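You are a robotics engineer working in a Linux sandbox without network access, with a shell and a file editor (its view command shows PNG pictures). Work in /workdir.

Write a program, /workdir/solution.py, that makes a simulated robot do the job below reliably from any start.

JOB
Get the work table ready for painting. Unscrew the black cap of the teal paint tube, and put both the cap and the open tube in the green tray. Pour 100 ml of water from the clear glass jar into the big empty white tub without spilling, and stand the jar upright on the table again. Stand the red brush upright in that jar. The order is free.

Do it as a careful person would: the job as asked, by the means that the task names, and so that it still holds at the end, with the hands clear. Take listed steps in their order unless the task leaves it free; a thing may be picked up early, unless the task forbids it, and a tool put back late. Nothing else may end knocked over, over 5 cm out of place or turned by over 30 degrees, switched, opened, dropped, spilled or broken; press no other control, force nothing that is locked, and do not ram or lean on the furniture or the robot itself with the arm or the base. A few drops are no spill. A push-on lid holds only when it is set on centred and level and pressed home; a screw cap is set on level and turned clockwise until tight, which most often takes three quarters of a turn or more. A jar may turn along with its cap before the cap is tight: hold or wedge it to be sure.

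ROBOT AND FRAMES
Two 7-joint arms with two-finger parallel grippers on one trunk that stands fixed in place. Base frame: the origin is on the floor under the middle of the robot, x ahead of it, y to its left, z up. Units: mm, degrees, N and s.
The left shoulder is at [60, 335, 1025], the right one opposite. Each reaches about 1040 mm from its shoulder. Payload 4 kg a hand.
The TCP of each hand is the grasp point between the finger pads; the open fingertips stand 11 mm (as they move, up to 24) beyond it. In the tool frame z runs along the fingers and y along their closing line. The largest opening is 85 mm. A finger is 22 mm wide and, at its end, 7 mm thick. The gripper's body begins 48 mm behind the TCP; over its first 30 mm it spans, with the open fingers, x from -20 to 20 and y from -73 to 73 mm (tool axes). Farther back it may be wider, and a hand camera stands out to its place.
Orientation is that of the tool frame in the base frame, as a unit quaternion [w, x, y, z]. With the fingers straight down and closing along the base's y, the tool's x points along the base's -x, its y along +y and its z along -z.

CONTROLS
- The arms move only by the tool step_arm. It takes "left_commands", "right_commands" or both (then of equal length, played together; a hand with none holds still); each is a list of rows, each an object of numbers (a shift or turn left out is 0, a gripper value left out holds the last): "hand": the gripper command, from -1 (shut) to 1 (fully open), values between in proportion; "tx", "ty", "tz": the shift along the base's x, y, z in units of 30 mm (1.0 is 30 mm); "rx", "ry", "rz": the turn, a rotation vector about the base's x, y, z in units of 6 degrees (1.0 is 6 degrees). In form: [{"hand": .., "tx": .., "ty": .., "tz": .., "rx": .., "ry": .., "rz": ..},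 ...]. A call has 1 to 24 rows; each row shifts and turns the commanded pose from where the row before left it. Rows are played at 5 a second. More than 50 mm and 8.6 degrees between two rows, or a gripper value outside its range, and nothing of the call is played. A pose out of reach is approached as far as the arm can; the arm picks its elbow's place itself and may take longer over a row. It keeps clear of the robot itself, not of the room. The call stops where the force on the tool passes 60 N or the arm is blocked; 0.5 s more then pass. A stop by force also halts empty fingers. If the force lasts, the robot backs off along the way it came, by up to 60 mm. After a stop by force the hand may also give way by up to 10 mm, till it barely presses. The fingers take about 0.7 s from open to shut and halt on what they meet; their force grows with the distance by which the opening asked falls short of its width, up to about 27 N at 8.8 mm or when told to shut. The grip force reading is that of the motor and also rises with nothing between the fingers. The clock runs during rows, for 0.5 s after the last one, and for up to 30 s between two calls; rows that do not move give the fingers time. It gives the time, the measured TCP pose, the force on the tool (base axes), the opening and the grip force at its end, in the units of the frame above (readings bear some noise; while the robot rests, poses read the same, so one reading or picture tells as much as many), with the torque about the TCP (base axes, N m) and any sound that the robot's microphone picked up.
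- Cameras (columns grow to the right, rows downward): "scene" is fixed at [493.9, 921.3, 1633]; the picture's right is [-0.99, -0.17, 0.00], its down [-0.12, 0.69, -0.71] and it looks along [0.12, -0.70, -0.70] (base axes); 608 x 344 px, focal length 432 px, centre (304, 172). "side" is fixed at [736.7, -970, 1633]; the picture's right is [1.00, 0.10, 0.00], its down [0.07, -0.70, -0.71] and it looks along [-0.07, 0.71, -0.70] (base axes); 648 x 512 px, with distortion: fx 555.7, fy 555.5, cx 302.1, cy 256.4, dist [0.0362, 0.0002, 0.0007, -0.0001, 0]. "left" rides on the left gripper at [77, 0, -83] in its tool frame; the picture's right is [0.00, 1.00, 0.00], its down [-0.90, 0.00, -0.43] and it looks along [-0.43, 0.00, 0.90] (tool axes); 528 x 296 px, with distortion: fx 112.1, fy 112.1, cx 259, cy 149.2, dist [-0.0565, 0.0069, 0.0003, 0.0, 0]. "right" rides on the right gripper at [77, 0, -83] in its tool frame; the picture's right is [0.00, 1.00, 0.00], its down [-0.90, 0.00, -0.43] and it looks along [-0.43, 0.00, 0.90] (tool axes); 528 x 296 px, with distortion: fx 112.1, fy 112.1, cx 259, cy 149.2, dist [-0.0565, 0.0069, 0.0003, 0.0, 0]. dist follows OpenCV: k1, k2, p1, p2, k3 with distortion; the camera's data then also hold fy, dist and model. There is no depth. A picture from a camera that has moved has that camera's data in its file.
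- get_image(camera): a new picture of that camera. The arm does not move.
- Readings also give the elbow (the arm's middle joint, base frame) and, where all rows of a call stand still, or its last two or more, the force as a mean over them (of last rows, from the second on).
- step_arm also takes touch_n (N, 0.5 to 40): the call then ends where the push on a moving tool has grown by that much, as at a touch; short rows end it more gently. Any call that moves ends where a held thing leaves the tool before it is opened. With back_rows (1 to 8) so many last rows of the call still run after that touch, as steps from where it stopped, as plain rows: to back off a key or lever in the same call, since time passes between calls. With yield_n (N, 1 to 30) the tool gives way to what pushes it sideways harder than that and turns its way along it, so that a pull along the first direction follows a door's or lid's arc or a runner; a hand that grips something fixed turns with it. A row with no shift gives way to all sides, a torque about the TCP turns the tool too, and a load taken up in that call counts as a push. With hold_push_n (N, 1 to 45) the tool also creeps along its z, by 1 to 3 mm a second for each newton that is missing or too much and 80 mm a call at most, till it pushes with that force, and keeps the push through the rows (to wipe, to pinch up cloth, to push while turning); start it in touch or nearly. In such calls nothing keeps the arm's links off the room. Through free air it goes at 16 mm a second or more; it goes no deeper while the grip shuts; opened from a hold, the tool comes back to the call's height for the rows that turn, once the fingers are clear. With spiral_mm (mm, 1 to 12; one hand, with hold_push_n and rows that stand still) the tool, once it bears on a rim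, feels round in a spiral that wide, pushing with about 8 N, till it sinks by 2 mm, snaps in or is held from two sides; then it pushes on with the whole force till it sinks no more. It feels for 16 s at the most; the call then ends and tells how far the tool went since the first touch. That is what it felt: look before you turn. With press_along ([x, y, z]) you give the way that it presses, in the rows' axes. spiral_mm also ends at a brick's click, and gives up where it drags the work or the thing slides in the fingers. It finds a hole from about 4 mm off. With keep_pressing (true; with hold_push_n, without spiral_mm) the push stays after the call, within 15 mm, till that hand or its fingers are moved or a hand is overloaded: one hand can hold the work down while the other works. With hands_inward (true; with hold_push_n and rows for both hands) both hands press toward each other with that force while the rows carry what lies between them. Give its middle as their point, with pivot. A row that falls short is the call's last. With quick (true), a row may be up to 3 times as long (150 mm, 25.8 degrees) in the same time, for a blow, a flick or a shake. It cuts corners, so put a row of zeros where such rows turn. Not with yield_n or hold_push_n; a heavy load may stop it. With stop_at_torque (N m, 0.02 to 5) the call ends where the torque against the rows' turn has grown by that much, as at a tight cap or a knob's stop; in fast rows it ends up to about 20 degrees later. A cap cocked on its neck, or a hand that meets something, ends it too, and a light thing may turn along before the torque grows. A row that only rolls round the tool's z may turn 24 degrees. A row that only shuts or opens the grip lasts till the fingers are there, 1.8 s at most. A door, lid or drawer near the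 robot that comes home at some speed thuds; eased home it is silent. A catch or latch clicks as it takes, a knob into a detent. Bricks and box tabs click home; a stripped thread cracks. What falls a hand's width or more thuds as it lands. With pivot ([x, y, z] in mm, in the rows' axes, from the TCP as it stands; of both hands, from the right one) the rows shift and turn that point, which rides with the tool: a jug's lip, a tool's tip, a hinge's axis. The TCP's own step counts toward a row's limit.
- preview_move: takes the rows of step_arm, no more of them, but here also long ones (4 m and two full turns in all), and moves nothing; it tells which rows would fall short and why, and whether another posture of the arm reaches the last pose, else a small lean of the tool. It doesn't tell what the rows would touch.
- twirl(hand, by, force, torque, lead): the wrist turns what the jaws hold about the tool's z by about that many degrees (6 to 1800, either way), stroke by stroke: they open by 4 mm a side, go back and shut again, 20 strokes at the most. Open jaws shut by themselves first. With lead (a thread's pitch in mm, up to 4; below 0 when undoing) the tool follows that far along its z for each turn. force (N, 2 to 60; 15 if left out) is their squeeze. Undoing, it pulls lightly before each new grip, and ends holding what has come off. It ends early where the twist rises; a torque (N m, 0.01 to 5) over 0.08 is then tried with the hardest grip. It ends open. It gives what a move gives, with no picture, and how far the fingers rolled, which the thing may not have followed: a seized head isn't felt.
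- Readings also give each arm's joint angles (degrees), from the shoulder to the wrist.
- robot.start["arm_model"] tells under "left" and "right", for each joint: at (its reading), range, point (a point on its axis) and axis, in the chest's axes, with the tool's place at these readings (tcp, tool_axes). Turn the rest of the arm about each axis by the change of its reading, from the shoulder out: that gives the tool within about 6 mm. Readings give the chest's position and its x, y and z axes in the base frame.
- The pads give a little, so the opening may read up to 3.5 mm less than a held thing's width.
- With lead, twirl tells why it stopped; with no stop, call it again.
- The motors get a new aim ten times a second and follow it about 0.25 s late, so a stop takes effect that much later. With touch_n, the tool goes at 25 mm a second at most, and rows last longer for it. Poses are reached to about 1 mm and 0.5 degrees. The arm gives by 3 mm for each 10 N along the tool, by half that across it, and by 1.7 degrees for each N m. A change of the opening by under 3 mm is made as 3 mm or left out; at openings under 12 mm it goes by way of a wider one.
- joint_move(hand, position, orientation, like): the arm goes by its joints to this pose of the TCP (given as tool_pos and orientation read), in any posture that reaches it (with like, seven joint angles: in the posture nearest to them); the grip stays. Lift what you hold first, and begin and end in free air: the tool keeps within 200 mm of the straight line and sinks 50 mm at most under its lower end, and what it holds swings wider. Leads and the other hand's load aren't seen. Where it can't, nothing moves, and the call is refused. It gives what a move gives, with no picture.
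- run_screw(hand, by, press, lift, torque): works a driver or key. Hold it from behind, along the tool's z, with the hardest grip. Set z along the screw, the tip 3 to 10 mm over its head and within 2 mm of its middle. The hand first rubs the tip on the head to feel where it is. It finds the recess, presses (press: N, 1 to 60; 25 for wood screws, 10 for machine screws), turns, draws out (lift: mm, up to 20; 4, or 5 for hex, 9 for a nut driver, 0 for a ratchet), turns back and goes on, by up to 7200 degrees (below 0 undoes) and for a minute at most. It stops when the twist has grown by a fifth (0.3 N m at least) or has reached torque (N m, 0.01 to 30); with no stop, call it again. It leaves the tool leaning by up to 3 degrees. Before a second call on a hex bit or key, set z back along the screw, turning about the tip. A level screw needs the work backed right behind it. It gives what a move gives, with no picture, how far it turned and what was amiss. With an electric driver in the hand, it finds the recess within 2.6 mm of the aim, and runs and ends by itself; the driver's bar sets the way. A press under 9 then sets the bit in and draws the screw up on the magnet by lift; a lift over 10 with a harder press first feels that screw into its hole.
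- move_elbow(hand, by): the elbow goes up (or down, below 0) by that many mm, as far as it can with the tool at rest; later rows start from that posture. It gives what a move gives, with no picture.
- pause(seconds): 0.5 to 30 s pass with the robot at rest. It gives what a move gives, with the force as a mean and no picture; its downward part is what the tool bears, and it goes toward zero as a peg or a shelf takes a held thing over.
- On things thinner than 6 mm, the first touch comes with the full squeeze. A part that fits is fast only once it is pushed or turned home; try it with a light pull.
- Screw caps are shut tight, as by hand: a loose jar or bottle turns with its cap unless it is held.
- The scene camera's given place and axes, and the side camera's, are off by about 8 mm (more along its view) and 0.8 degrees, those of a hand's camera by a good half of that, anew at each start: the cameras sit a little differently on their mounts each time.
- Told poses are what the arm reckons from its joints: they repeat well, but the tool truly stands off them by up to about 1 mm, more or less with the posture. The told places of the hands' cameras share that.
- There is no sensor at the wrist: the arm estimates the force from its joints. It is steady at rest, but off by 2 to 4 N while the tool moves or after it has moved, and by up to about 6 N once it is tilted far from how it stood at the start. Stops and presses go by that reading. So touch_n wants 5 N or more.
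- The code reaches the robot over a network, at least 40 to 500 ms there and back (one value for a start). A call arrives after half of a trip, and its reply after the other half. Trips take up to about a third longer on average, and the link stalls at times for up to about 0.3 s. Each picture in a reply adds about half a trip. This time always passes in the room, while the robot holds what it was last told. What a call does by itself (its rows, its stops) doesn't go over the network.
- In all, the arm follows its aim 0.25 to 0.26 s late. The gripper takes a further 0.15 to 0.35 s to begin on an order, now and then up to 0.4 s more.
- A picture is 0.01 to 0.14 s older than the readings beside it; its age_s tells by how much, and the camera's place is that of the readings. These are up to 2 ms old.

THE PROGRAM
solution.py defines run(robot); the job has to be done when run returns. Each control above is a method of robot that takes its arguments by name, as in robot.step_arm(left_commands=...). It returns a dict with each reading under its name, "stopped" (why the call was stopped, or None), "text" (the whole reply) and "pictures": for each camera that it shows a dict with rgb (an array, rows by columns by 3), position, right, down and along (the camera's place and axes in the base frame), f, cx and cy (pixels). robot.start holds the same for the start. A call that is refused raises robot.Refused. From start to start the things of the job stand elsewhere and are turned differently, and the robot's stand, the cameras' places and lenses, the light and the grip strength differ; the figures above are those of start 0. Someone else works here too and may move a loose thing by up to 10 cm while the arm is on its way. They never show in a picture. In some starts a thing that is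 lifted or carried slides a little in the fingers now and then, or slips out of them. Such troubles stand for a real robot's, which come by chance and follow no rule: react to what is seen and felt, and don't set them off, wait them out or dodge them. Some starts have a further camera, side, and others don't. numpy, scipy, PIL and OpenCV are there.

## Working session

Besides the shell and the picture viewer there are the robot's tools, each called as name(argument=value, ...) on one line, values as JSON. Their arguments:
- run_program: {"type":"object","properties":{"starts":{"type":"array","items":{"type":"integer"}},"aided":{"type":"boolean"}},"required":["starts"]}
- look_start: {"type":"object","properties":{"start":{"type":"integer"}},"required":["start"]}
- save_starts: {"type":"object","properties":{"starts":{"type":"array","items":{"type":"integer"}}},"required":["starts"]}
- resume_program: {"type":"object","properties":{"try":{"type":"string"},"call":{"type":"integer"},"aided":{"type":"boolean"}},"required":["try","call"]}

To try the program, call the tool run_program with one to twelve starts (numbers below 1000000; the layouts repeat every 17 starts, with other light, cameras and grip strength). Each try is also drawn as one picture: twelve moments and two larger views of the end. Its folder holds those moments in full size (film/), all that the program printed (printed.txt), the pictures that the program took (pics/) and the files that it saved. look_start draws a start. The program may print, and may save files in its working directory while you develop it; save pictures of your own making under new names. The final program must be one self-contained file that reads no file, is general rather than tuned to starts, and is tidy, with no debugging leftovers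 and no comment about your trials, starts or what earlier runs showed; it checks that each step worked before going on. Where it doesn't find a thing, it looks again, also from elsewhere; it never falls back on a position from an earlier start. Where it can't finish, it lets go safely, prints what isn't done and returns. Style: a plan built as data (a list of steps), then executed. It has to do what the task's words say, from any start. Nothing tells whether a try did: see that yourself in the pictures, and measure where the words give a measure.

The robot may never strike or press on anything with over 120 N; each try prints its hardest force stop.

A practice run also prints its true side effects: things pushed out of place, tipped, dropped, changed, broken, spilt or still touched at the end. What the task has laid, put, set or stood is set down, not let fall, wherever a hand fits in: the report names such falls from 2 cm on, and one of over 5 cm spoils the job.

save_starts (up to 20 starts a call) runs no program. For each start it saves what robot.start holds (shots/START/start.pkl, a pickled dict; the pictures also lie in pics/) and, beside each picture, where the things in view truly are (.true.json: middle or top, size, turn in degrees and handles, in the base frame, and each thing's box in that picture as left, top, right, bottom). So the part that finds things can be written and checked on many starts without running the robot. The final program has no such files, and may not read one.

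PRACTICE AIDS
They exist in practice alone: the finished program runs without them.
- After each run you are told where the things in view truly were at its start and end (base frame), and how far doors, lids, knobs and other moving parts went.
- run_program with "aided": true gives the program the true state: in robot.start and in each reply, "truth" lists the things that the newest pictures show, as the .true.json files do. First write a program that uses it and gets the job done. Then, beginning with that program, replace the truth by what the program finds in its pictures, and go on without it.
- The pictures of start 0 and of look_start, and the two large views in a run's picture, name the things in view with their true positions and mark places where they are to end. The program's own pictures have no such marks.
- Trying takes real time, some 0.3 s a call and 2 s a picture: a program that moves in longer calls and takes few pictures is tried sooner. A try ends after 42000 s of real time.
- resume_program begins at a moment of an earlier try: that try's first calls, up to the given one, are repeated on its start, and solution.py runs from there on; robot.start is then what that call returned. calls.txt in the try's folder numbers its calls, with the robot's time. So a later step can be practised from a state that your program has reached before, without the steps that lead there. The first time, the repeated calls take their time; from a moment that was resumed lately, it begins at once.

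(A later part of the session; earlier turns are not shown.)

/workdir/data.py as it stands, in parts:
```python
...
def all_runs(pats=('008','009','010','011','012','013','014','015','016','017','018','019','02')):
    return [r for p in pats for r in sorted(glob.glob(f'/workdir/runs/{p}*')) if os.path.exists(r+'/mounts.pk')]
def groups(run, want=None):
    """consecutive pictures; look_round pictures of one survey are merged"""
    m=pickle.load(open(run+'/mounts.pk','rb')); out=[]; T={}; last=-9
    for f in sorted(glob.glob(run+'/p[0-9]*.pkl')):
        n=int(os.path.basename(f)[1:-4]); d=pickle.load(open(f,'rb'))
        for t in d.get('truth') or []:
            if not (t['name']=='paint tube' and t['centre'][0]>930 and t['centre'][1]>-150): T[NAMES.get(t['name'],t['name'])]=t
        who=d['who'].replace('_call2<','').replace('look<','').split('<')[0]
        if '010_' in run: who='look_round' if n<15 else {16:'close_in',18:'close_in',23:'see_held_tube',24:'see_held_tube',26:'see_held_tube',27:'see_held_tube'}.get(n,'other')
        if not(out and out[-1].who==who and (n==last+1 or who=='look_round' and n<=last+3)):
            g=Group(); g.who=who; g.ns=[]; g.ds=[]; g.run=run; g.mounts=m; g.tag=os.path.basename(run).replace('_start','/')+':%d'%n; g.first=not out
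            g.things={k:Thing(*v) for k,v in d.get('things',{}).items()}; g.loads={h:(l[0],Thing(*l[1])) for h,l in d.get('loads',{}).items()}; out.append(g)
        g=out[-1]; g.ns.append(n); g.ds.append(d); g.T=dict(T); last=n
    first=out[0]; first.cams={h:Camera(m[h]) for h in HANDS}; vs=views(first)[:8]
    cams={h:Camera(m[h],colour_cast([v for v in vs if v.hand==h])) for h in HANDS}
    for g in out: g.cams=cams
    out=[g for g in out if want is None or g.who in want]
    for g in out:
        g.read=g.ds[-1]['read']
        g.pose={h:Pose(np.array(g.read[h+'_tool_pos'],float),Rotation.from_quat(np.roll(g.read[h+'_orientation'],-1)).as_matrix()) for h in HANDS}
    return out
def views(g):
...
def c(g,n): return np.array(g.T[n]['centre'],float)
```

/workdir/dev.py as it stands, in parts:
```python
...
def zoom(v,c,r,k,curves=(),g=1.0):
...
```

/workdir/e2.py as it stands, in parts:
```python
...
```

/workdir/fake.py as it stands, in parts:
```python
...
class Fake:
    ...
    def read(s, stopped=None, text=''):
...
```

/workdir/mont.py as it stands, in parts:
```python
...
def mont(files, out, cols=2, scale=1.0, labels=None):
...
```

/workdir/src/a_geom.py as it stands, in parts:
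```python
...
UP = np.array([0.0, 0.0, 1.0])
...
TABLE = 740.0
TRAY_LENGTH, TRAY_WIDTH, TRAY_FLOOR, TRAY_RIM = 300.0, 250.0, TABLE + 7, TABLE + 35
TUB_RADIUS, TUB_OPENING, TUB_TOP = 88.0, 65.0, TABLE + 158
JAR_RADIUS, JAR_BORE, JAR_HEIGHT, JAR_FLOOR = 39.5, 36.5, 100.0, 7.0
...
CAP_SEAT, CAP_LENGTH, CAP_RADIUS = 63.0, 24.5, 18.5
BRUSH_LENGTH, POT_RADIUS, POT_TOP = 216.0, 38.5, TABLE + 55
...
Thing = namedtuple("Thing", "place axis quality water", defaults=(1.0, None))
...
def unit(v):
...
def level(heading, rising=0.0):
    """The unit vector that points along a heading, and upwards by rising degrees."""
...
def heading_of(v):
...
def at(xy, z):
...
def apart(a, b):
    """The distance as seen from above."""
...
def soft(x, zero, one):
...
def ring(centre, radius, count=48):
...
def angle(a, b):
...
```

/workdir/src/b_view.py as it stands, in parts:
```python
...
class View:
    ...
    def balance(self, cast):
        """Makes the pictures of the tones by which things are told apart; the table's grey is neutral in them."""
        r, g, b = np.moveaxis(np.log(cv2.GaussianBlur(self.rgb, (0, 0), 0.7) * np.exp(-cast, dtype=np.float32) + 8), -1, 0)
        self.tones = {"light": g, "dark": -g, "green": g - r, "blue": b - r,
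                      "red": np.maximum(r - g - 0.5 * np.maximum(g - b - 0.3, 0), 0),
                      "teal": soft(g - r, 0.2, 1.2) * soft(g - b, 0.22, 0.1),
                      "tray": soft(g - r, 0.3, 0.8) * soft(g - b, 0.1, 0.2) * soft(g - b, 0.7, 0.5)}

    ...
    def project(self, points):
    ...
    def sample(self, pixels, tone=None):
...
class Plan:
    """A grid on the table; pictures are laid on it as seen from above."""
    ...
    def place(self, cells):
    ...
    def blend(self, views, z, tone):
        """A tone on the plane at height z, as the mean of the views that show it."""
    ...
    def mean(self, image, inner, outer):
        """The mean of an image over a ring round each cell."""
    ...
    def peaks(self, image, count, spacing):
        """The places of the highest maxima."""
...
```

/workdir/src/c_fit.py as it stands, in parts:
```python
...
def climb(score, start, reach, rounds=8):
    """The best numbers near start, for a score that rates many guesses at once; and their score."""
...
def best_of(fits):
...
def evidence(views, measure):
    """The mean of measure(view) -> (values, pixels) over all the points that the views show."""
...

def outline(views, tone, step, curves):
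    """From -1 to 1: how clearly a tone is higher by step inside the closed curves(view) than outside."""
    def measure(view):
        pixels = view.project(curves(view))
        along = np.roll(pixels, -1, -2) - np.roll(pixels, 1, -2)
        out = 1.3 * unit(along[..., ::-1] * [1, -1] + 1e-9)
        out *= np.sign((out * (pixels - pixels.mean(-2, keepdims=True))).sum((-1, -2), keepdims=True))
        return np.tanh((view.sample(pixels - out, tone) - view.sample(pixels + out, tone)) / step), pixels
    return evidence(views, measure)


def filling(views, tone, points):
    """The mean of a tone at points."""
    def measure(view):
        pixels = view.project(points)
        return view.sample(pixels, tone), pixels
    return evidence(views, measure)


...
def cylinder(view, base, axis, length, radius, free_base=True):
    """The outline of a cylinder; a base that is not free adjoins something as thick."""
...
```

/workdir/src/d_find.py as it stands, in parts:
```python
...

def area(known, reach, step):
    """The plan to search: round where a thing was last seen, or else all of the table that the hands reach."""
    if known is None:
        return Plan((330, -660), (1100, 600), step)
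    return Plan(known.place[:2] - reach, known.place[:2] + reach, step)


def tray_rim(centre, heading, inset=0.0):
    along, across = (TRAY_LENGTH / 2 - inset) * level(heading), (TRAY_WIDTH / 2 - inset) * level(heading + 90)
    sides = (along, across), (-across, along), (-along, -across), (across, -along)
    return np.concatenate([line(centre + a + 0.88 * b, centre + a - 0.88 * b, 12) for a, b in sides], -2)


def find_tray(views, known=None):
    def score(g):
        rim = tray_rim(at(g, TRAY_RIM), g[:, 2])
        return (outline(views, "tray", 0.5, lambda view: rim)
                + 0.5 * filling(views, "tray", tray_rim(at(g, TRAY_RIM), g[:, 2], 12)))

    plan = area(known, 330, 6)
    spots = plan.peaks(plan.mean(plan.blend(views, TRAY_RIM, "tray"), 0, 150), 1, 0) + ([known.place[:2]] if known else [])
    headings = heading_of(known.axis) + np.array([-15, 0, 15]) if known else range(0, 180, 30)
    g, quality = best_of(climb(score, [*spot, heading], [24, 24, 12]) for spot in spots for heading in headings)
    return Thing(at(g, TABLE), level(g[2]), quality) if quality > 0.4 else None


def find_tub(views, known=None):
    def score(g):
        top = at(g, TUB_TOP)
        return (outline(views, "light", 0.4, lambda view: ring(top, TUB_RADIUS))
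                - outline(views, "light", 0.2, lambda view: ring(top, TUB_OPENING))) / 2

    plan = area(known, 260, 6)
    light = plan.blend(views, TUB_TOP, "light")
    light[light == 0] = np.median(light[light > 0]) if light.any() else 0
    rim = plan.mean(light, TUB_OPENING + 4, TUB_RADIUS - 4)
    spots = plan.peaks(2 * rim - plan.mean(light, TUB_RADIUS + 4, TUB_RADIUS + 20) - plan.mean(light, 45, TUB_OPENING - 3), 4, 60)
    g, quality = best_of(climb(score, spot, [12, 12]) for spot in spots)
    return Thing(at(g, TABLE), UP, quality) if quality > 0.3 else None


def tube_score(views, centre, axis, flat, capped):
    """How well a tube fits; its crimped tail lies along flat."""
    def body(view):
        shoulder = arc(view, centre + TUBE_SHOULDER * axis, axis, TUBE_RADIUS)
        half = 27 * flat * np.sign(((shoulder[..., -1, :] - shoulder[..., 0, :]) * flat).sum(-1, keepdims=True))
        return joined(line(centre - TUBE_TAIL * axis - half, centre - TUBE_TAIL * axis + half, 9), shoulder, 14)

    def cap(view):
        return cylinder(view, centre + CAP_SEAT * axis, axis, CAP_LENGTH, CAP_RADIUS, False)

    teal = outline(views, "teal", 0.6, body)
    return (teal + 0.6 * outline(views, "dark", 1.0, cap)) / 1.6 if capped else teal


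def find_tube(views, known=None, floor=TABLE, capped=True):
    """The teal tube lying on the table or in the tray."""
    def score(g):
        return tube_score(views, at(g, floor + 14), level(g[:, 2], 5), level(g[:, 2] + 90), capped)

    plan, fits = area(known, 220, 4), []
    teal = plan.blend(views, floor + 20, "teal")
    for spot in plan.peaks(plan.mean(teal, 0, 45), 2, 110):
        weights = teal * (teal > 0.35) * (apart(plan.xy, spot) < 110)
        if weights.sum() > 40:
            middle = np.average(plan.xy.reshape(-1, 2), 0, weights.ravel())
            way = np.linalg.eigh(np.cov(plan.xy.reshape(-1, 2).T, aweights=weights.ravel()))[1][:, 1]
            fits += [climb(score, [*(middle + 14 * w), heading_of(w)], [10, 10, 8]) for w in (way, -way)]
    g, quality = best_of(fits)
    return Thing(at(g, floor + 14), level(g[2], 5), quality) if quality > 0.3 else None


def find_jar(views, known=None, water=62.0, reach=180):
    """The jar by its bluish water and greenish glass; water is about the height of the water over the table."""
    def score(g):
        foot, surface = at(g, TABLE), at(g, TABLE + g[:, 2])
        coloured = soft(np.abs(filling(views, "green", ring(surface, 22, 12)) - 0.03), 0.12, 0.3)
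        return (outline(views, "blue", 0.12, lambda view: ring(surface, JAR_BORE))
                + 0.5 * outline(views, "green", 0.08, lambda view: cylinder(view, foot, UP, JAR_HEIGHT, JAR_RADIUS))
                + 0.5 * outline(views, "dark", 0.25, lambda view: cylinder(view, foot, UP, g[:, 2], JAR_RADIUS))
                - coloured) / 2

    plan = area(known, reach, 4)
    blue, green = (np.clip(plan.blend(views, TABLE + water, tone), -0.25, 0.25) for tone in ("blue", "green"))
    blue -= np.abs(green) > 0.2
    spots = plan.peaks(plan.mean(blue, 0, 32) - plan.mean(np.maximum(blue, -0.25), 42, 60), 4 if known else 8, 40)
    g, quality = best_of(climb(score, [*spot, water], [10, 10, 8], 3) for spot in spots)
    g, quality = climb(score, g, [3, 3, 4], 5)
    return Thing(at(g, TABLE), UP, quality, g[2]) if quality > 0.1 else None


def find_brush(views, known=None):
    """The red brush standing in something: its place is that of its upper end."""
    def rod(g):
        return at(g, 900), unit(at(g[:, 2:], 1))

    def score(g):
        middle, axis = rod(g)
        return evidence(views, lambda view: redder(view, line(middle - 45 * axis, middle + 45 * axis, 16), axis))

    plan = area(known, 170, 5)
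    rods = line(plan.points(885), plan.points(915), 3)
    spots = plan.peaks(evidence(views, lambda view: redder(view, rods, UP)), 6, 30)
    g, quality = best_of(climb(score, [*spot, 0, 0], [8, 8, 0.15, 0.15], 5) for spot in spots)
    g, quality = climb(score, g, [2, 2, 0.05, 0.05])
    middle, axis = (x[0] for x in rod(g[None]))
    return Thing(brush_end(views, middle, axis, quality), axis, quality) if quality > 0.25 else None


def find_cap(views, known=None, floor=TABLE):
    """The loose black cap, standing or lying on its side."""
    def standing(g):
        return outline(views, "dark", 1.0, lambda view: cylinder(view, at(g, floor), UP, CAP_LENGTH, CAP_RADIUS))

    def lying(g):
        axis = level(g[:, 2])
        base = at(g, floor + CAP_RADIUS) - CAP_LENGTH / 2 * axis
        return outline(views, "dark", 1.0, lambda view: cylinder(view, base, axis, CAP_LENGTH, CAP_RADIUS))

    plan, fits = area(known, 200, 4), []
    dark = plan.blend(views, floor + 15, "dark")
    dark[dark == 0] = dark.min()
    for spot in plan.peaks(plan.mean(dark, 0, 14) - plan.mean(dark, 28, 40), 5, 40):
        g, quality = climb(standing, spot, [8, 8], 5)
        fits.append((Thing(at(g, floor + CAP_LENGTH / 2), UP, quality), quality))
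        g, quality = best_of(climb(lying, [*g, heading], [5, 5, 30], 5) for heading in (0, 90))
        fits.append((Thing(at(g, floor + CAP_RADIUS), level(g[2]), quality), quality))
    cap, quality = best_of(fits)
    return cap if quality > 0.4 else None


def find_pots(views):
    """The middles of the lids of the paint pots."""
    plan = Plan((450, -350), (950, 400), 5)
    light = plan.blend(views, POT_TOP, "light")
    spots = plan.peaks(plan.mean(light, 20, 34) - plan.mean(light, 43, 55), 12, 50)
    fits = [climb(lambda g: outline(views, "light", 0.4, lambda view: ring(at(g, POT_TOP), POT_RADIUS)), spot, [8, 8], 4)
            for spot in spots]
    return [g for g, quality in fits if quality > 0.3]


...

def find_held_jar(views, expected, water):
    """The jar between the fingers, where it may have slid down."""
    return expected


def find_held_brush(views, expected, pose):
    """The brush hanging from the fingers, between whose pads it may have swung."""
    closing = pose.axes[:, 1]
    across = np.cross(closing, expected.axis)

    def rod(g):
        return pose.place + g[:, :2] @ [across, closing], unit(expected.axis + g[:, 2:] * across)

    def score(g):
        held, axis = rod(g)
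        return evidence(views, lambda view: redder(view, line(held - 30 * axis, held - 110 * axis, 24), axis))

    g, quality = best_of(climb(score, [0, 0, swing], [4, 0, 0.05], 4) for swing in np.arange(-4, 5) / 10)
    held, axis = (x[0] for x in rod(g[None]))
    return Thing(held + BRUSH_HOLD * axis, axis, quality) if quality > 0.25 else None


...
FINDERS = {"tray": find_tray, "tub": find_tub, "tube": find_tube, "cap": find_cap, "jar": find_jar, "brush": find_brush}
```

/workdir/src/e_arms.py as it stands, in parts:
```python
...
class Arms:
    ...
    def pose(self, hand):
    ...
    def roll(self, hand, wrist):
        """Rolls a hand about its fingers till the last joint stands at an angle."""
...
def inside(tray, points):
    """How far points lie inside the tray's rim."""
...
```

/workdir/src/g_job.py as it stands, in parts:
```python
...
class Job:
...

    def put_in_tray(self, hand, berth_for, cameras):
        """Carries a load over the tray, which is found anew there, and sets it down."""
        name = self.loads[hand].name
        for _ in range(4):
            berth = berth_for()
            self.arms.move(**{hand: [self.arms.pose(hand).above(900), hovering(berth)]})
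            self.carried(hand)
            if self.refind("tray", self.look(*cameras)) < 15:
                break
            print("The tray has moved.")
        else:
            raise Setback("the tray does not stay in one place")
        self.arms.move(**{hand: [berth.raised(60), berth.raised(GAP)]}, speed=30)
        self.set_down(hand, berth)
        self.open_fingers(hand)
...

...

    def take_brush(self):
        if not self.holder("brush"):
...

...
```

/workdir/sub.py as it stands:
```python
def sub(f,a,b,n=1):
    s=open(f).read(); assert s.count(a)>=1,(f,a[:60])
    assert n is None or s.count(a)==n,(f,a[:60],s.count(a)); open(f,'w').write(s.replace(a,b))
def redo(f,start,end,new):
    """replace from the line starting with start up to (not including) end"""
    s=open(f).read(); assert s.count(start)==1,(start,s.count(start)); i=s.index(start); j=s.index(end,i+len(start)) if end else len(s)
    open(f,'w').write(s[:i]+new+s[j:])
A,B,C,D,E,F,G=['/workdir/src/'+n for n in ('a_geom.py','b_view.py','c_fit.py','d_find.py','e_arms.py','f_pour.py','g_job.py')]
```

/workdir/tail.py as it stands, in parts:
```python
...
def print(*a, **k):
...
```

View /workdir/v/a.png

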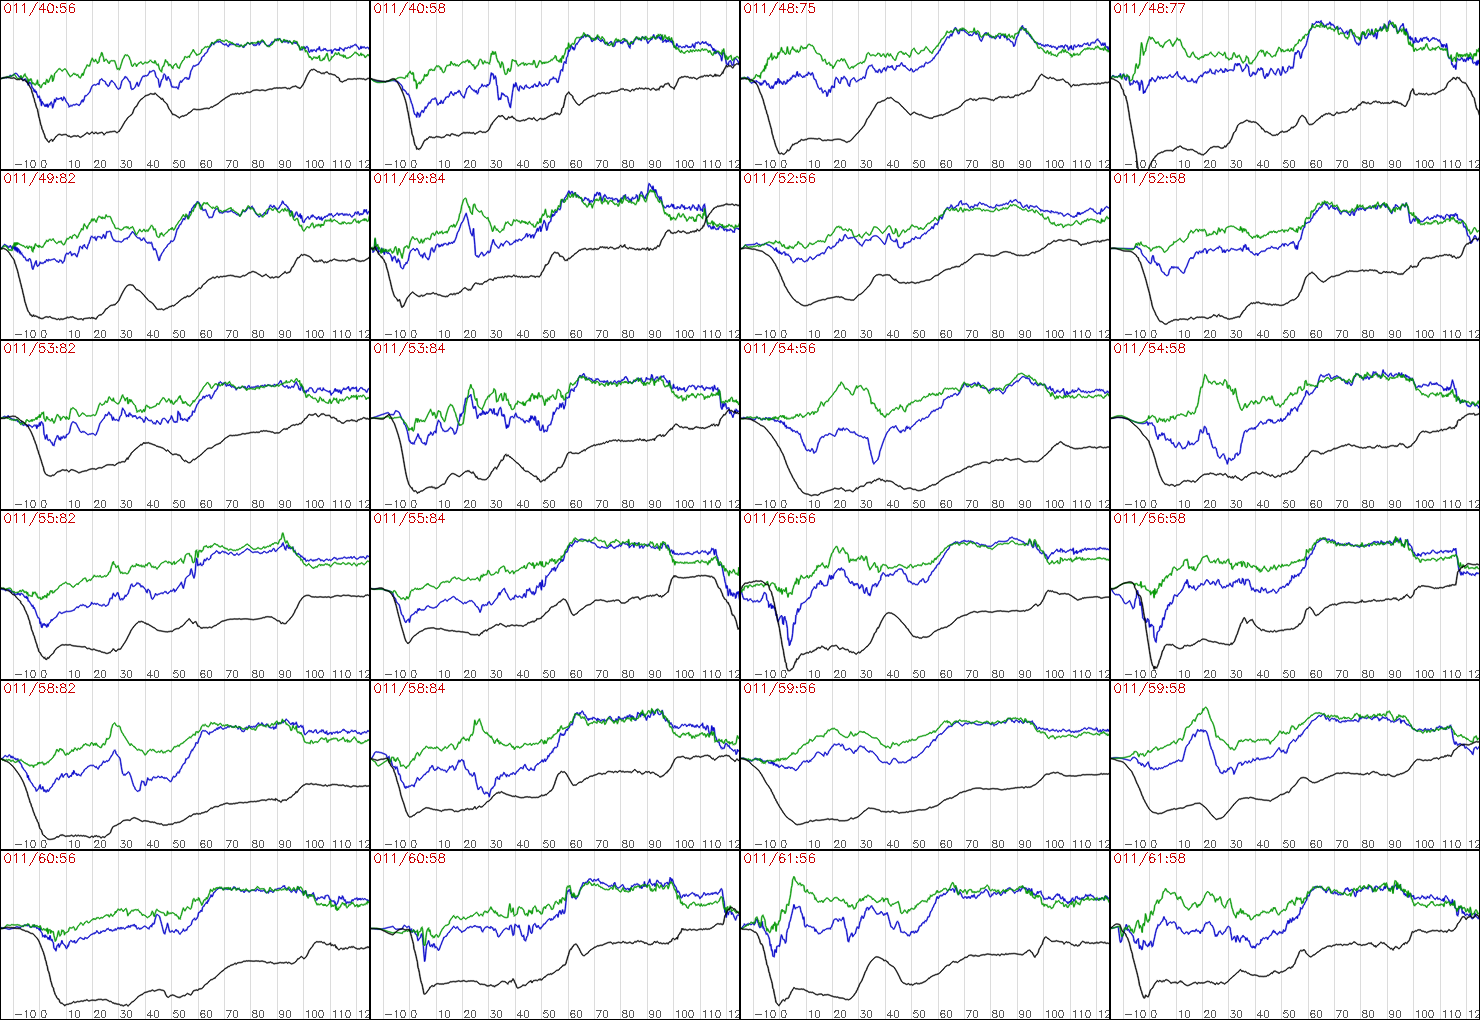

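```bash
cd /workdir && cp -r src src_bak3 && python3 - <<'EOF'
from sub import *
redo(C,'def outline(','def filling','''def outline(views, tone, step, curves, closed=True, either=-1.0):
    """From -1 to 1: how clearly a tone is higher by step inside the curves(view) than outside.

    Where it is lower instead, that counts by the share either."""
    def measure(view):
        pixels = view.project(curves(view))
        along = np.roll(pixels, -1, -2) - np.roll(pixels, 1, -2) if closed else np.gradient(pixels, axis=-2)
        out = 1.3 * unit(along[..., ::-1] * [1, -1] + 1e-9)
        out *= np.sign((out * (pixels - pixels.mean(-2, keepdims=True))).sum((-1, -2), keepdims=True))
        rise = np.tanh((view.sample(pixels - out, tone) - view.sample(pixels + out, tone)) / step)
        return np.where(rise > 0, rise, -either * rise), pixels
    return evidence(views, measure)


''')
redo(D,'def area(','def tray_rim','''def area(known, size, step):
    """The plan to search for a thing of a size: round where it was last seen, or else all that the hands reach."""
    if known is None:
        return Plan((330, -660), (1100, 600), step)
    return Plan(known.place[:2] - 110 - size, known.place[:2] + 110 + size, step)


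def last_seen(known):
    return [known.place[:2]] if known else []


''')
redo(D,'    plan = area(known, 330, 6)','def find_tub(','''    plan = area(known, 220, 6)
    spots = plan.peaks(plan.mean(plan.blend(views, TRAY_RIM, "tray"), 0, 150), 1, 0) + last_seen(known)
    headings = heading_of(known.axis) + np.array([-15, 0, 15]) if known else range(0, 180, 30)
    g, quality = best_of(climb(score, [*spot, heading], [24, 24, 12]) for spot in spots for heading in headings)
    return Thing(at(g, TABLE), level(g[2]), quality) if quality > 0.4 else None


''')
redo(D,'    plan = area(known, 260, 6)','def tube_score','''    plan = area(known, TUB_RADIUS + 15, 5)
    rings = plan.discs(views, TUB_TOP, "light", 0.4, TUB_RADIUS) - plan.discs(views, TUB_TOP, "light", 0.2, TUB_OPENING)
    g, quality = best_of(climb(score, spot, [8, 8]) for spot in plan.peaks(rings, 3, 40) + last_seen(known))
    return Thing(at(g, TABLE), UP, quality) if quality > 0.3 else None


''')
redo(D,'    plan, fits = area(known, 220, 4), []','    teal = plan.blend','''    plan = area(known, 110, 4)
    fits = [climb(score, [*known.place[:2], heading_of(known.axis)], [8, 8, 6])] if known else []
''')
redo(D,'def find_jar(','def find_brush','''def surface_score(views, middle):
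    """How well the bluish disc of the water fits."""
    return outline(views, "blue", 0.12, lambda view: ring(middle, JAR_BORE))


def find_jar(views, known=None, water=62.0):
    """The jar by its bluish water and greenish glass; water is about the height of the water over the table."""
    def score(g):
        foot, surface = at(g, TABLE), at(g, TABLE + g[:, 2])
        coloured = soft(np.abs(filling(views, "green", ring(surface, 22, 12)) - 0.1), 0.12, 0.3)
        return (surface_score(views, surface)
                + 0.5 * outline(views, "green", 0.08, lambda view: cylinder(view, foot, UP, JAR_HEIGHT, JAR_RADIUS))
                + 0.5 * outline(views, "dark", 0.25, lambda view: cylinder(view, foot, UP, g[:, 2], JAR_RADIUS))
                - coloured) / 2

    plan = area(known, JAR_RADIUS + 15, 4)
    discs = (plan.discs(views, TABLE + water, "blue", 0.12, JAR_BORE)
             + 0.5 * plan.discs(views, TABLE + JAR_HEIGHT, "green", 0.08, JAR_RADIUS))
    spots = plan.peaks(discs, 4 if known else 10, 30) + last_seen(known)
    g, quality = best_of(climb(score, [*spot, water], [8, 8, 8], 3) for spot in spots)
    g, quality = climb(score, g, [3, 3, 4], 5)
    return Thing(at(g, TABLE), UP, quality, g[2]) if quality > 0.1 else None


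def water_height(view, jar):
    """How high the water stands over the jar's foot; measured down from the rim, so that the camera's errors cancel."""
    shifts = np.arange(-8, 8, 0.1)
    feet = jar.place + np.outer(shifts, UP)
    front = JAR_BORE * level(heading_of(view.place - jar.place) + np.linspace(-45, 45, 40)) + JAR_HEIGHT * UP
    rim = (outline([view], "light", 0.3, lambda _: feet[:, None] + front, closed=False)
           - outline([view], "green", 0.3, lambda _: feet[:, None] + front, closed=False))
    return jar.water + shifts[surface_score([view], feet + jar.water * UP).argmax()] - shifts[rim.argmax()]


''')
sub(D,'plan = area(known, 170, 5)','plan = area(known, 60, 5)')
redo(D,'def find_cap(','def find_pots','''def find_cap(views, known=None, floor=TABLE):
    """The loose cap, standing or lying: black, or shining with the ceiling's light, and never green like the tray."""
    tone, step, either = ("dark", 0.8, 0.5) if floor == TABLE else ("plain", 0.4, -1.0)

    def score(base, axis):
        return outline(views, tone, step, lambda view: cylinder(view, base, axis, CAP_LENGTH, CAP_RADIUS), either=either)

    def lying(g):
        return score(at(g, floor + CAP_RADIUS) - CAP_LENGTH / 2 * level(g[:, 2]), level(g[:, 2]))

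    plan, fits = area(known, 90, 3), []
    for spot in plan.peaks(plan.discs(views, floor + 16, tone, step, CAP_RADIUS), 5, 30) + last_seen(known):
        g, quality = climb(lambda g: score(at(g, floor), UP), spot, [8, 8], 5)
        fits.append((Thing(at(g, floor + CAP_LENGTH / 2), UP, quality), quality))
        g, quality = best_of(climb(lying, [*g, heading], [5, 5, 30], 5) for heading in (0, 90))
        fits.append((Thing(at(g, floor + CAP_RADIUS), level(g[2]), quality), quality))
    cap, quality = best_of(fits)
    return cap if quality > 0.1 else None


''')
redo(D,'    light = plan.blend(views, POT_TOP','    fits = [climb(lambda g: outline(views, "light", 0.4, lambda view: ring(at(g, POT_TOP)','''    spots = plan.peaks(plan.discs(views, POT_TOP, "light", 0.4, POT_RADIUS), 8, 60)
''')
redo(D,'def find_held_jar(','def find_held_brush','''def find_held_jar(views, expected, water):
    """The jar between the fingers, where it may have slid down."""
    def score(g):
        return surface_score(views, expected.place + g + water * UP)

    g, quality = best_of(climb(score, [0, 0, -slid], [1.5, 1.5, 3], 4) for slid in range(0, 66, 6))
    return Thing(expected.place + g, UP, quality) if quality > 0.1 else None


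''')
sub(B,'"green": g - r, ','"green": g - r, "plain": r - g, ')
EOF
OMP_NUM_THREADS=1 python3 e2.py tub,tube,jar
```

```text
008/34:2   | tub e 1.9   q0.68 | tube e 0.8   q0.67 | jar e 1.1   q0.46 w63.9
008/36:2   | tub e 2.2   q0.66 | tube e 0.5   q0.75 | jar e 1.6   q0.51 w65.1
008/39:2   | tub e 3.2   q0.65 | tube e 0.3   q0.74 | jar e 0.6   q0.54 w61.8
009/40:2   | tub e 2.5   q0.70 | tube e 0.6   q0.72 | jar e 2.0   q0.48 w61.5
009/41:2   | tub e 2.2   q0.61 | tube e 1.0   q0.75 | jar e 3.2   q0.55 w63.1
009/42:2   | tub e 4.8   q0.70 | tube e 1.0   q0.73 | jar e 1.1   q0.54 w62.7
009/43:2   | tub e 0.3   q0.65 | tube e 1.3   q0.68 | jar e 0.5   q0.51 w66.6
009/44:2   | tub e 1.9   q0.65 | tube e 0.9   q0.70 | jar e 1.3   q0.52 w63.6
009/45:2   | tub e 1.9   q0.71 | tube e 0.4   q0.78 | jar e 2.5   q0.56 w64.9
009/46:2   | tub e 4.4   q0.71 | tube e 0.7   q0.75 | jar e 2.0   q0.55 w65.1
009/47:2   | tub e 1.1   q0.72 | tube e 0.5   q0.76 | jar e 1.0   q0.56 w68.4
010/40:4   | tub e 2.7   q0.70 | tube e 0.8   q0.72 | jar e 2.0   q0.49 w61.0
010/48:4   | tub e 0.5   q0.70 | tube e 1.0   q0.73 | jar e 1.6   q0.59 w64.7
010/49:4   | tub e 1.5   q0.65 | tube e 0.8   q0.74 | jar e 1.9   q0.55 w63.1
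010/50:4   | tub e 5.9   q0.66 | tube e 0.6   q0.68 | jar e 0.2   q0.52 w63.0
010/51:4   | tub e 7.8   q0.76 | tube e 1.4   q0.65 | jar e 0.5   q0.47 w64.1
010/52:4   | tub e 2.2   q0.64 | tube e 1.1   q0.69 | jar e 0.1   q0.52 w63.5
010/53:4   | tub e 1.1   q0.66 | tube e 1.4   q0.70 | jar e 1.4   q0.48 w65.1
010/54:4   | tub e 4.0   q0.61 | tube e 2.0   q0.72 | jar e 1.3   q0.56 w63.2
010/55:4   | tub e 2.2   q0.63 | tube e 0.2   q0.72 | jar e 4.2   q0.56 w65.5
010/56:4   | tub e 3.7   q0.68 | tube e 0.6   q0.75 | jar e 1.2   q0.56 w62.3
010/57:4   | tub e 3.5   q0.64 | tube e 1.1   q0.70 | jar e 1.0   q0.47 w63.9
010/58:4   | tub e 0.8   q0.69 | tube e 0.5   q0.76 | jar e 2.3   q0.55 w62.1
011/40:4   | tub e 2.8   q0.71 | tube e 0.8   q0.72 | jar e 2.5   q0.48 w61.6
011/48:4   | tub e 0.2   q0.70 | tube e 1.0   q0.74 | jar e 1.8   q0.59 w64.8
011/49:4   | tub e 1.0   q0.64 | tube e 0.9   q0.74 | jar e 2.0   q0.55 w63.4
011/52:4   | tub e 2.8   q0.64 | tube e 0.5   q0.69 | jar e 0.6   q0.51 w62.7
011/53:4   | tub e 1.7   q0.67 | tube e 1.5   q0.71 | jar e 1.3   q0.48 w65.4
011/54:4   | tub e 4.0   q0.60 | tube e 2.1   q0.72 | jar e 1.3   q0.56 w62.7
011/55:4   | tub e 2.0   q0.64 | tube e 0.2   q0.71 | jar e 4.2   q0.56 w65.5
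011/56:4   | tub e 3.6   q0.68 | tube e 0.6   q0.75 | jar e 1.2   q0.56 w62.1
011/58:4   | tub e 1.4   q0.71 | tube e 0.4   q0.75 | jar e 2.3   q0.55 w62.8
011/59:4   | tub e 1.7   q0.55 | tube e 0.2   q0.70 | jar e 2.6   q0.55 w63.8
011/60:4   | tub e 1.6   q0.67 | tube e 1.3   q0.71 | jar e 1.1   q0.52 w62.6
011/61:4   | tub e 1.4   q0.38 | tube e 0.5   q0.71 | jar e 1.2   q0.48 w65.0
```

```bash
cd /workdir && cat > e10.py <<'EOF'
from data import *
from multiprocessing import Pool
want=sys.argv[1]; pats=sys.argv[2].split(',') if len(sys.argv)>2 else ('009','010','011')
def tray(g): return Thing(at(c(g,'tray'),TABLE),level(g.T['tray']['yaw']))
def subject(g):
    held={l[0] for l in g.loads.values()}
    if g.who=='close_in':
        if len(g.ds)==2: return 'brush',slice(None)
        w=g.read['right_gripper_width']; n='jar' if w>80 else 'tube' if w>64.2 else 'cap'
        return (n,slice(None)) if np.linalg.norm(g.pose['right'].place-c(g,n))<190 else (None,None)
    if g.who=='put_in_tray':
        n='tube' if len(g.ds)==1 else 'cap'
        return ('tray' if n in held else n),slice(None)
    if g.who=='pour': return 'tub',slice(0,1)
    if g.who=='take_brush': return 'jar',slice(None)
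    return None,None
def truth(g,n):
    p=c(g,n)
    if n=='tray': return tray(g)
    if n=='tube':
        return Thing(p,g.things['tube'].axis if g.who=='close_in' else level(heading_of(g.things['tube'].axis),5))
    if n=='brush': a=g.things['brush'].axis; return Thing(p+108*a,a)
    return Thing(p,UP)
def find(g,n,vs,k):
    floor=TRAY_FLOOR if inside(tray(g),k.place)>0 else TABLE
    if n=='tube': return find_tube(vs,k,floor,apart(c(g,'cap'),c(g,'tube'))<80 and abs(g.T['cap']['tilt']-85)<3)
    if n=='cap': return find_cap(vs,k,floor)
    return FINDERS[n](vs,k)
def one(r):
    out=[]
    for g in groups(r):
        n,s=subject(g)
        if n!=want or n not in g.things: continue
        vs=views(g)[s]; T=truth(g,n); o=g.tag.ljust(11)+g.who[:8].ljust(9)
        def fmt(th): return '   none    ' if th is None else '%4.1f q%.2f%s'%(apart(th.place,T.place),th.quality,'!' if apart(th.place,T.place)>9 else ' ') if apart(th.place,T.place)<99 else ' FAR q%.2f!'%th.quality
        t0=time.process_time(); th=find(g,n,vs,T._replace(place=T.place+[3,-3,0])); o+=fmt(th)+' %.1fs'%(time.process_time()-t0)
        if th and n in('tube','tray','brush'): o+=' da%4.1f'%min(angle(th.axis,T.axis),angle(th.axis,-T.axis) if n=='tray' else 999)
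        if th and n=='cap': o+=' S' if th.axis[2]>.5 else ' L'; o+='%3d'%g.T['cap']['tilt']
        if th and n=='brush': o+=' dz%4.1f'%(th.place-T.place)[2]
        o+=' | moved'
        for h in (20,140,260): o+=' '+fmt(find(g,n,vs,T._replace(place=T.place+80*level(h))))
        out.append(o)
    return out
with Pool(2) as p:
    for os_ in p.imap(one,all_runs(pats)):
        for o in os_[:7]: print(o)
EOF
OMP_NUM_THREADS=1 python3 e10.py tube 011,009_start47,009_start43; OMP_NUM_THREADS=1 python3 e10.py cap 011,009_start40,009_start44
```

```text
011/40:16  close_in  0.2 q0.80  0.1s da 0.5 | moved  0.1 q0.80   0.1 q0.80   0.1 q0.80 
011/40:18  close_in  0.3 q0.76  0.1s da 0.6 | moved  0.2 q0.76   0.1 q0.76   0.2 q0.76 
011/40:40  put_in_t  0.7 q0.79  0.0s da 0.0 | moved  0.8 q0.79   0.8 q0.79   1.0 q0.79 
011/48:16  close_in  1.2 q0.77  0.1s da 0.4 | moved  1.3 q0.77   1.3 q0.77   1.2 q0.77 
011/48:18  close_in  1.5 q0.73  0.1s da 0.4 | moved  1.6 q0.73   1.5 q0.73   7.7 q0.47 
011/48:52  put_in_t  1.5 q0.57  0.0s da 1.0 | moved  1.4 q0.57   1.2 q0.57   1.6 q0.57 
011/49:16  close_in  2.0 q0.82  0.1s da 0.4 | moved  2.0 q0.82   2.0 q0.82   2.2 q0.82 
011/49:18  close_in  2.7 q0.75  0.1s da 0.2 | moved  2.6 q0.75   2.8 q0.75   2.8 q0.75 
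011/49:54  close_in  2.1 q0.82  0.0s da 2.4 | moved  2.2 q0.82   2.2 q0.82   3.1 q0.70 
011/49:56  close_in  1.8 q0.84  0.0s da 0.4 | moved  1.7 q0.84   1.9 q0.84   2.8 q0.79 
011/49:66  put_in_t  3.6 q0.65  0.0s da 2.4 | moved  3.7 q0.65   3.5 q0.65   3.6 q0.65 
011/52:16  close_in  0.5 q0.75  0.1s da 0.7 | moved  0.4 q0.75   0.5 q0.75   0.5 q0.75 
011/52:18  close_in  0.8 q0.70  0.1s da 1.1 | moved  0.7 q0.70   0.8 q0.70   0.7 q0.70 
011/52:40  put_in_t  2.2 q0.66  0.1s da 0.8 | moved  2.0 q0.66   2.1 q0.66   2.2 q0.66 
011/53:16  close_in  1.5 q0.78  0.1s da 0.5 | moved  1.5 q0.78   1.5 q0.78   1.5 q0.78 
011/53:18  close_in  1.6 q0.69  0.1s da 0.3 | moved  1.5 q0.69   1.6 q0.69   1.5 q0.69 
011/53:54  close_in  3.2 q0.75  0.0s da 1.1 | moved  3.1 q0.75   3.1 q0.75  20.1 q0.61!
011/53:56  close_in  2.5 q0.78  0.0s da 0.3 | moved  7.5 q0.58   7.4 q0.58   3.8 q0.65 
011/53:66  put_in_t  3.3 q0.70  0.0s da 1.1 | moved  3.4 q0.70   3.4 q0.70   3.5 q0.70 
011/54:16  close_in  1.3 q0.72  0.1s da 0.4 | moved  1.3 q0.72   1.3 q0.72   1.3 q0.72 
011/54:18  close_in  1.2 q0.71  0.1s da 0.5 | moved  1.2 q0.71   1.1 q0.71   1.3 q0.71 
011/54:40  put_in_t  1.9 q0.61  0.0s da 0.8 | moved  2.2 q0.60   1.9 q0.61   2.0 q0.60 
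011/55:16  close_in  0.8 q0.80  0.1s da 0.3 | moved  0.7 q0.80   0.7 q0.80   0.6 q0.80 
011/55:18  close_in  1.0 q0.79  0.1s da 0.1 | moved  1.0 q0.79   1.0 q0.79   1.0 q0.79 
011/55:54  close_in  0.6 q0.75  0.0s da 1.8 | moved  0.6 q0.75   0.7 q0.75   0.6 q0.75 
011/55:56  close_in  0.2 q0.83  0.1s da 0.2 | moved  0.1 q0.83   0.2 q0.83   0.2 q0.83 
011/55:66  put_in_t  0.9 q0.73  0.0s da 0.3 | moved  0.9 q0.73   0.8 q0.73   0.8 q0.73 
011/56:16  close_in  0.3 q0.80  0.1s da 0.4 | moved  0.3 q0.80   0.4 q0.80   0.4 q0.80 
011/56:18  close_in  0.6 q0.72  0.1s da 0.5 | moved  0.6 q0.72   0.6 q0.72   0.5 q0.72 
011/56:40  put_in_t  1.5 q0.78  0.0s da 0.1 | moved  1.3 q0.78   1.5 q0.78   1.4 q0.78 
011/58:16  close_in  1.7 q0.77  0.1s da 0.1 | moved  1.8 q0.77   1.8 q0.77   1.9 q0.77 
011/58:18  close_in  2.0 q0.76  0.1s da 0.2 | moved  2.1 q0.76   2.0 q0.76   2.1 q0.76 
011/58:54  close_in  1.9 q0.74  0.1s da 2.6 | moved  2.0 q0.74   2.1 q0.74   1.9 q0.74 
011/58:56  close_in  2.0 q0.74  0.1s da 0.6 | moved  2.0 q0.74   2.0 q0.74   2.0 q0.74 
011/58:66  put_in_t  1.8 q0.69  0.1s da 1.7 | moved  1.7 q0.69   2.0 q0.69   1.7 q0.69 
011/59:16  close_in  0.9 q0.73  0.1s da 0.3 | moved  0.9 q0.73   0.9 q0.73   0.9 q0.73 
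011/59:18  close_in  1.1 q0.73  0.1s da 0.2 | moved  1.0 q0.73   1.0 q0.73   1.1 q0.73 
011/59:40  put_in_t  2.6 q0.61  0.0s da 2.5 | moved  2.7 q0.61   2.7 q0.61   2.8 q0.61 
011/60:16  close_in  1.4 q0.80  0.1s da 0.3 | moved  1.4 q0.80   1.4 q0.80   1.3 q0.80 
011/60:18  close_in  1.3 q0.72  0.1s da 0.3 | moved  1.3 q0.72   1.3 q0.72   1.3 q0.72 
011/60:40  put_in_t  0.3 q0.77  0.1s da 0.2 | moved  0.2 q0.77   0.2 q0.77   0.2 q0.77 
011/61:16  close_in  1.3 q0.81  0.1s da 0.3 | moved  1.3 q0.81   1.3 q0.81   1.3 q0.81 
011/61:18  close_in  1.2 q0.74  0.1s da 0.6 | moved  1.2 q0.74   1.2 q0.74   1.2 q0.74 
011/61:40  put_in_t  1.7 q0.82  0.1s da 0.8 | moved  1.7 q0.82   1.7 q0.82   1.9 q0.82 
009/43:14  close_in  2.4 q0.67  0.1s da 0.5 | moved  2.5 q0.67   2.4 q0.67   2.4 q0.67 
009/43:16  close_in  1.9 q0.67  0.1s da 0.1 | moved  2.0 q0.67   2.0 q0.67   1.9 q0.67 
009/43:38  put_in_t  4.2 q0.62  0.0s da 1.5 | moved  4.2 q0.62   4.3 q0.62   4.2 q0.62 
011/40:49  put_in_t  FAR q0.75! 0.2s L  0 | moved  FAR q0.75!  FAR q0.75!  FAR q0.75!
011/48:55  close_in  1.4 q0.57  0.1s S180 | moved  1.3 q0.57   FAR q0.68!  FAR q0.65!
011/48:57  close_in  1.4 q0.57  0.1s S180 | moved  1.2 q0.57   1.2 q0.57   FAR q0.45!
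011/48:68  put_in_t  FAR q0.75! 0.2s S180 | moved  FAR q0.75!  1.2 q0.62   FAR q0.75!
011/49:75  put_in_t 73.1 q0.68! 0.2s L  0 | moved 73.3 q0.68! 73.0 q0.68! 73.1 q0.68!
011/52:49  put_in_t  FAR q0.70! 0.2s L  0 | moved  FAR q0.70!  FAR q0.69!  FAR q0.70!
011/53:75  put_in_t  FAR q0.70! 0.2s L  0 | moved  FAR q0.70!  FAR q0.70!  FAR q0.70!
011/54:49  put_in_t 97.1 q0.79! 0.2s L  0 | moved 97.1 q0.79!  FAR q0.78! 97.0 q0.79!
011/55:75  put_in_t  4.6 q0.77  0.2s S  0 | moved  4.6 q0.77   FAR q0.83!  4.7 q0.77 
011/56:49  put_in_t 96.6 q0.82! 0.2s L  0 | moved 96.6 q0.82! 96.5 q0.82! 96.5 q0.82!
011/58:75  put_in_t  FAR q0.73! 0.2s L  0 | moved  FAR q0.73!  FAR q0.73!  FAR q0.73!
011/59:49  put_in_t  FAR q0.70! 0.2s L  0 | moved  FAR q0.70!  FAR q0.70!  FAR q0.70!
011/60:49  put_in_t  FAR q0.73! 0.2s L  0 | moved  FAR q0.73!  FAR q0.73!  FAR q0.73!
011/61:49  put_in_t 96.2 q0.85! 0.2s L  0 | moved 96.1 q0.85!  FAR q0.71! 96.1 q0.85!
009/40:55  close_in  FAR q0.69! 0.1s L  0 | moved 47.3 q0.57!  FAR q0.76!  FAR q0.69!
009/44:47  put_in_t  FAR q0.85! 0.2s S  0 | moved  FAR q0.85!  FAR q0.85!  FAR q0.85!
```

```bash
cd /workdir && cat > e11.py <<'EOF'
from data import *
ims=[];lab=[]
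for tag in sys.argv[1:]:
    r,n=tag.split(':'); r='/workdir/runs/'+r.replace('/','_start')
    g=[g for g in groups(r) if int(n) in g.ns][0]; vs=views(g); p=c(g,'cap')
    tray=Thing(at(c(g,'tray'),TABLE),level(g.T['tray']['yaw'])); floor=TRAY_FLOOR if inside(tray,p)>0 else TABLE
    th=find_cap(vs,Thing(p,UP),floor)
    for v in vs:
        cv=lambda t: v.project(cylinder(v,t.place-12*t.axis,t.axis,np.array(CAP_LENGTH),CAP_RADIUS))
        ims.append(zoom(v,(264,148),(200,148),1,[cv(th),cv(Thing(p,UP))[::4]],0.8)); lab.append(tag+v.hand[0])
mont(ims,'v/a.png',4,1,labels=lab)
EOF
python3 e11.py 011/40:49 011/49:75 011/52:49 011/54:49 011/48:68 009/40:55 011/48:55
```

```text
(no output)
```

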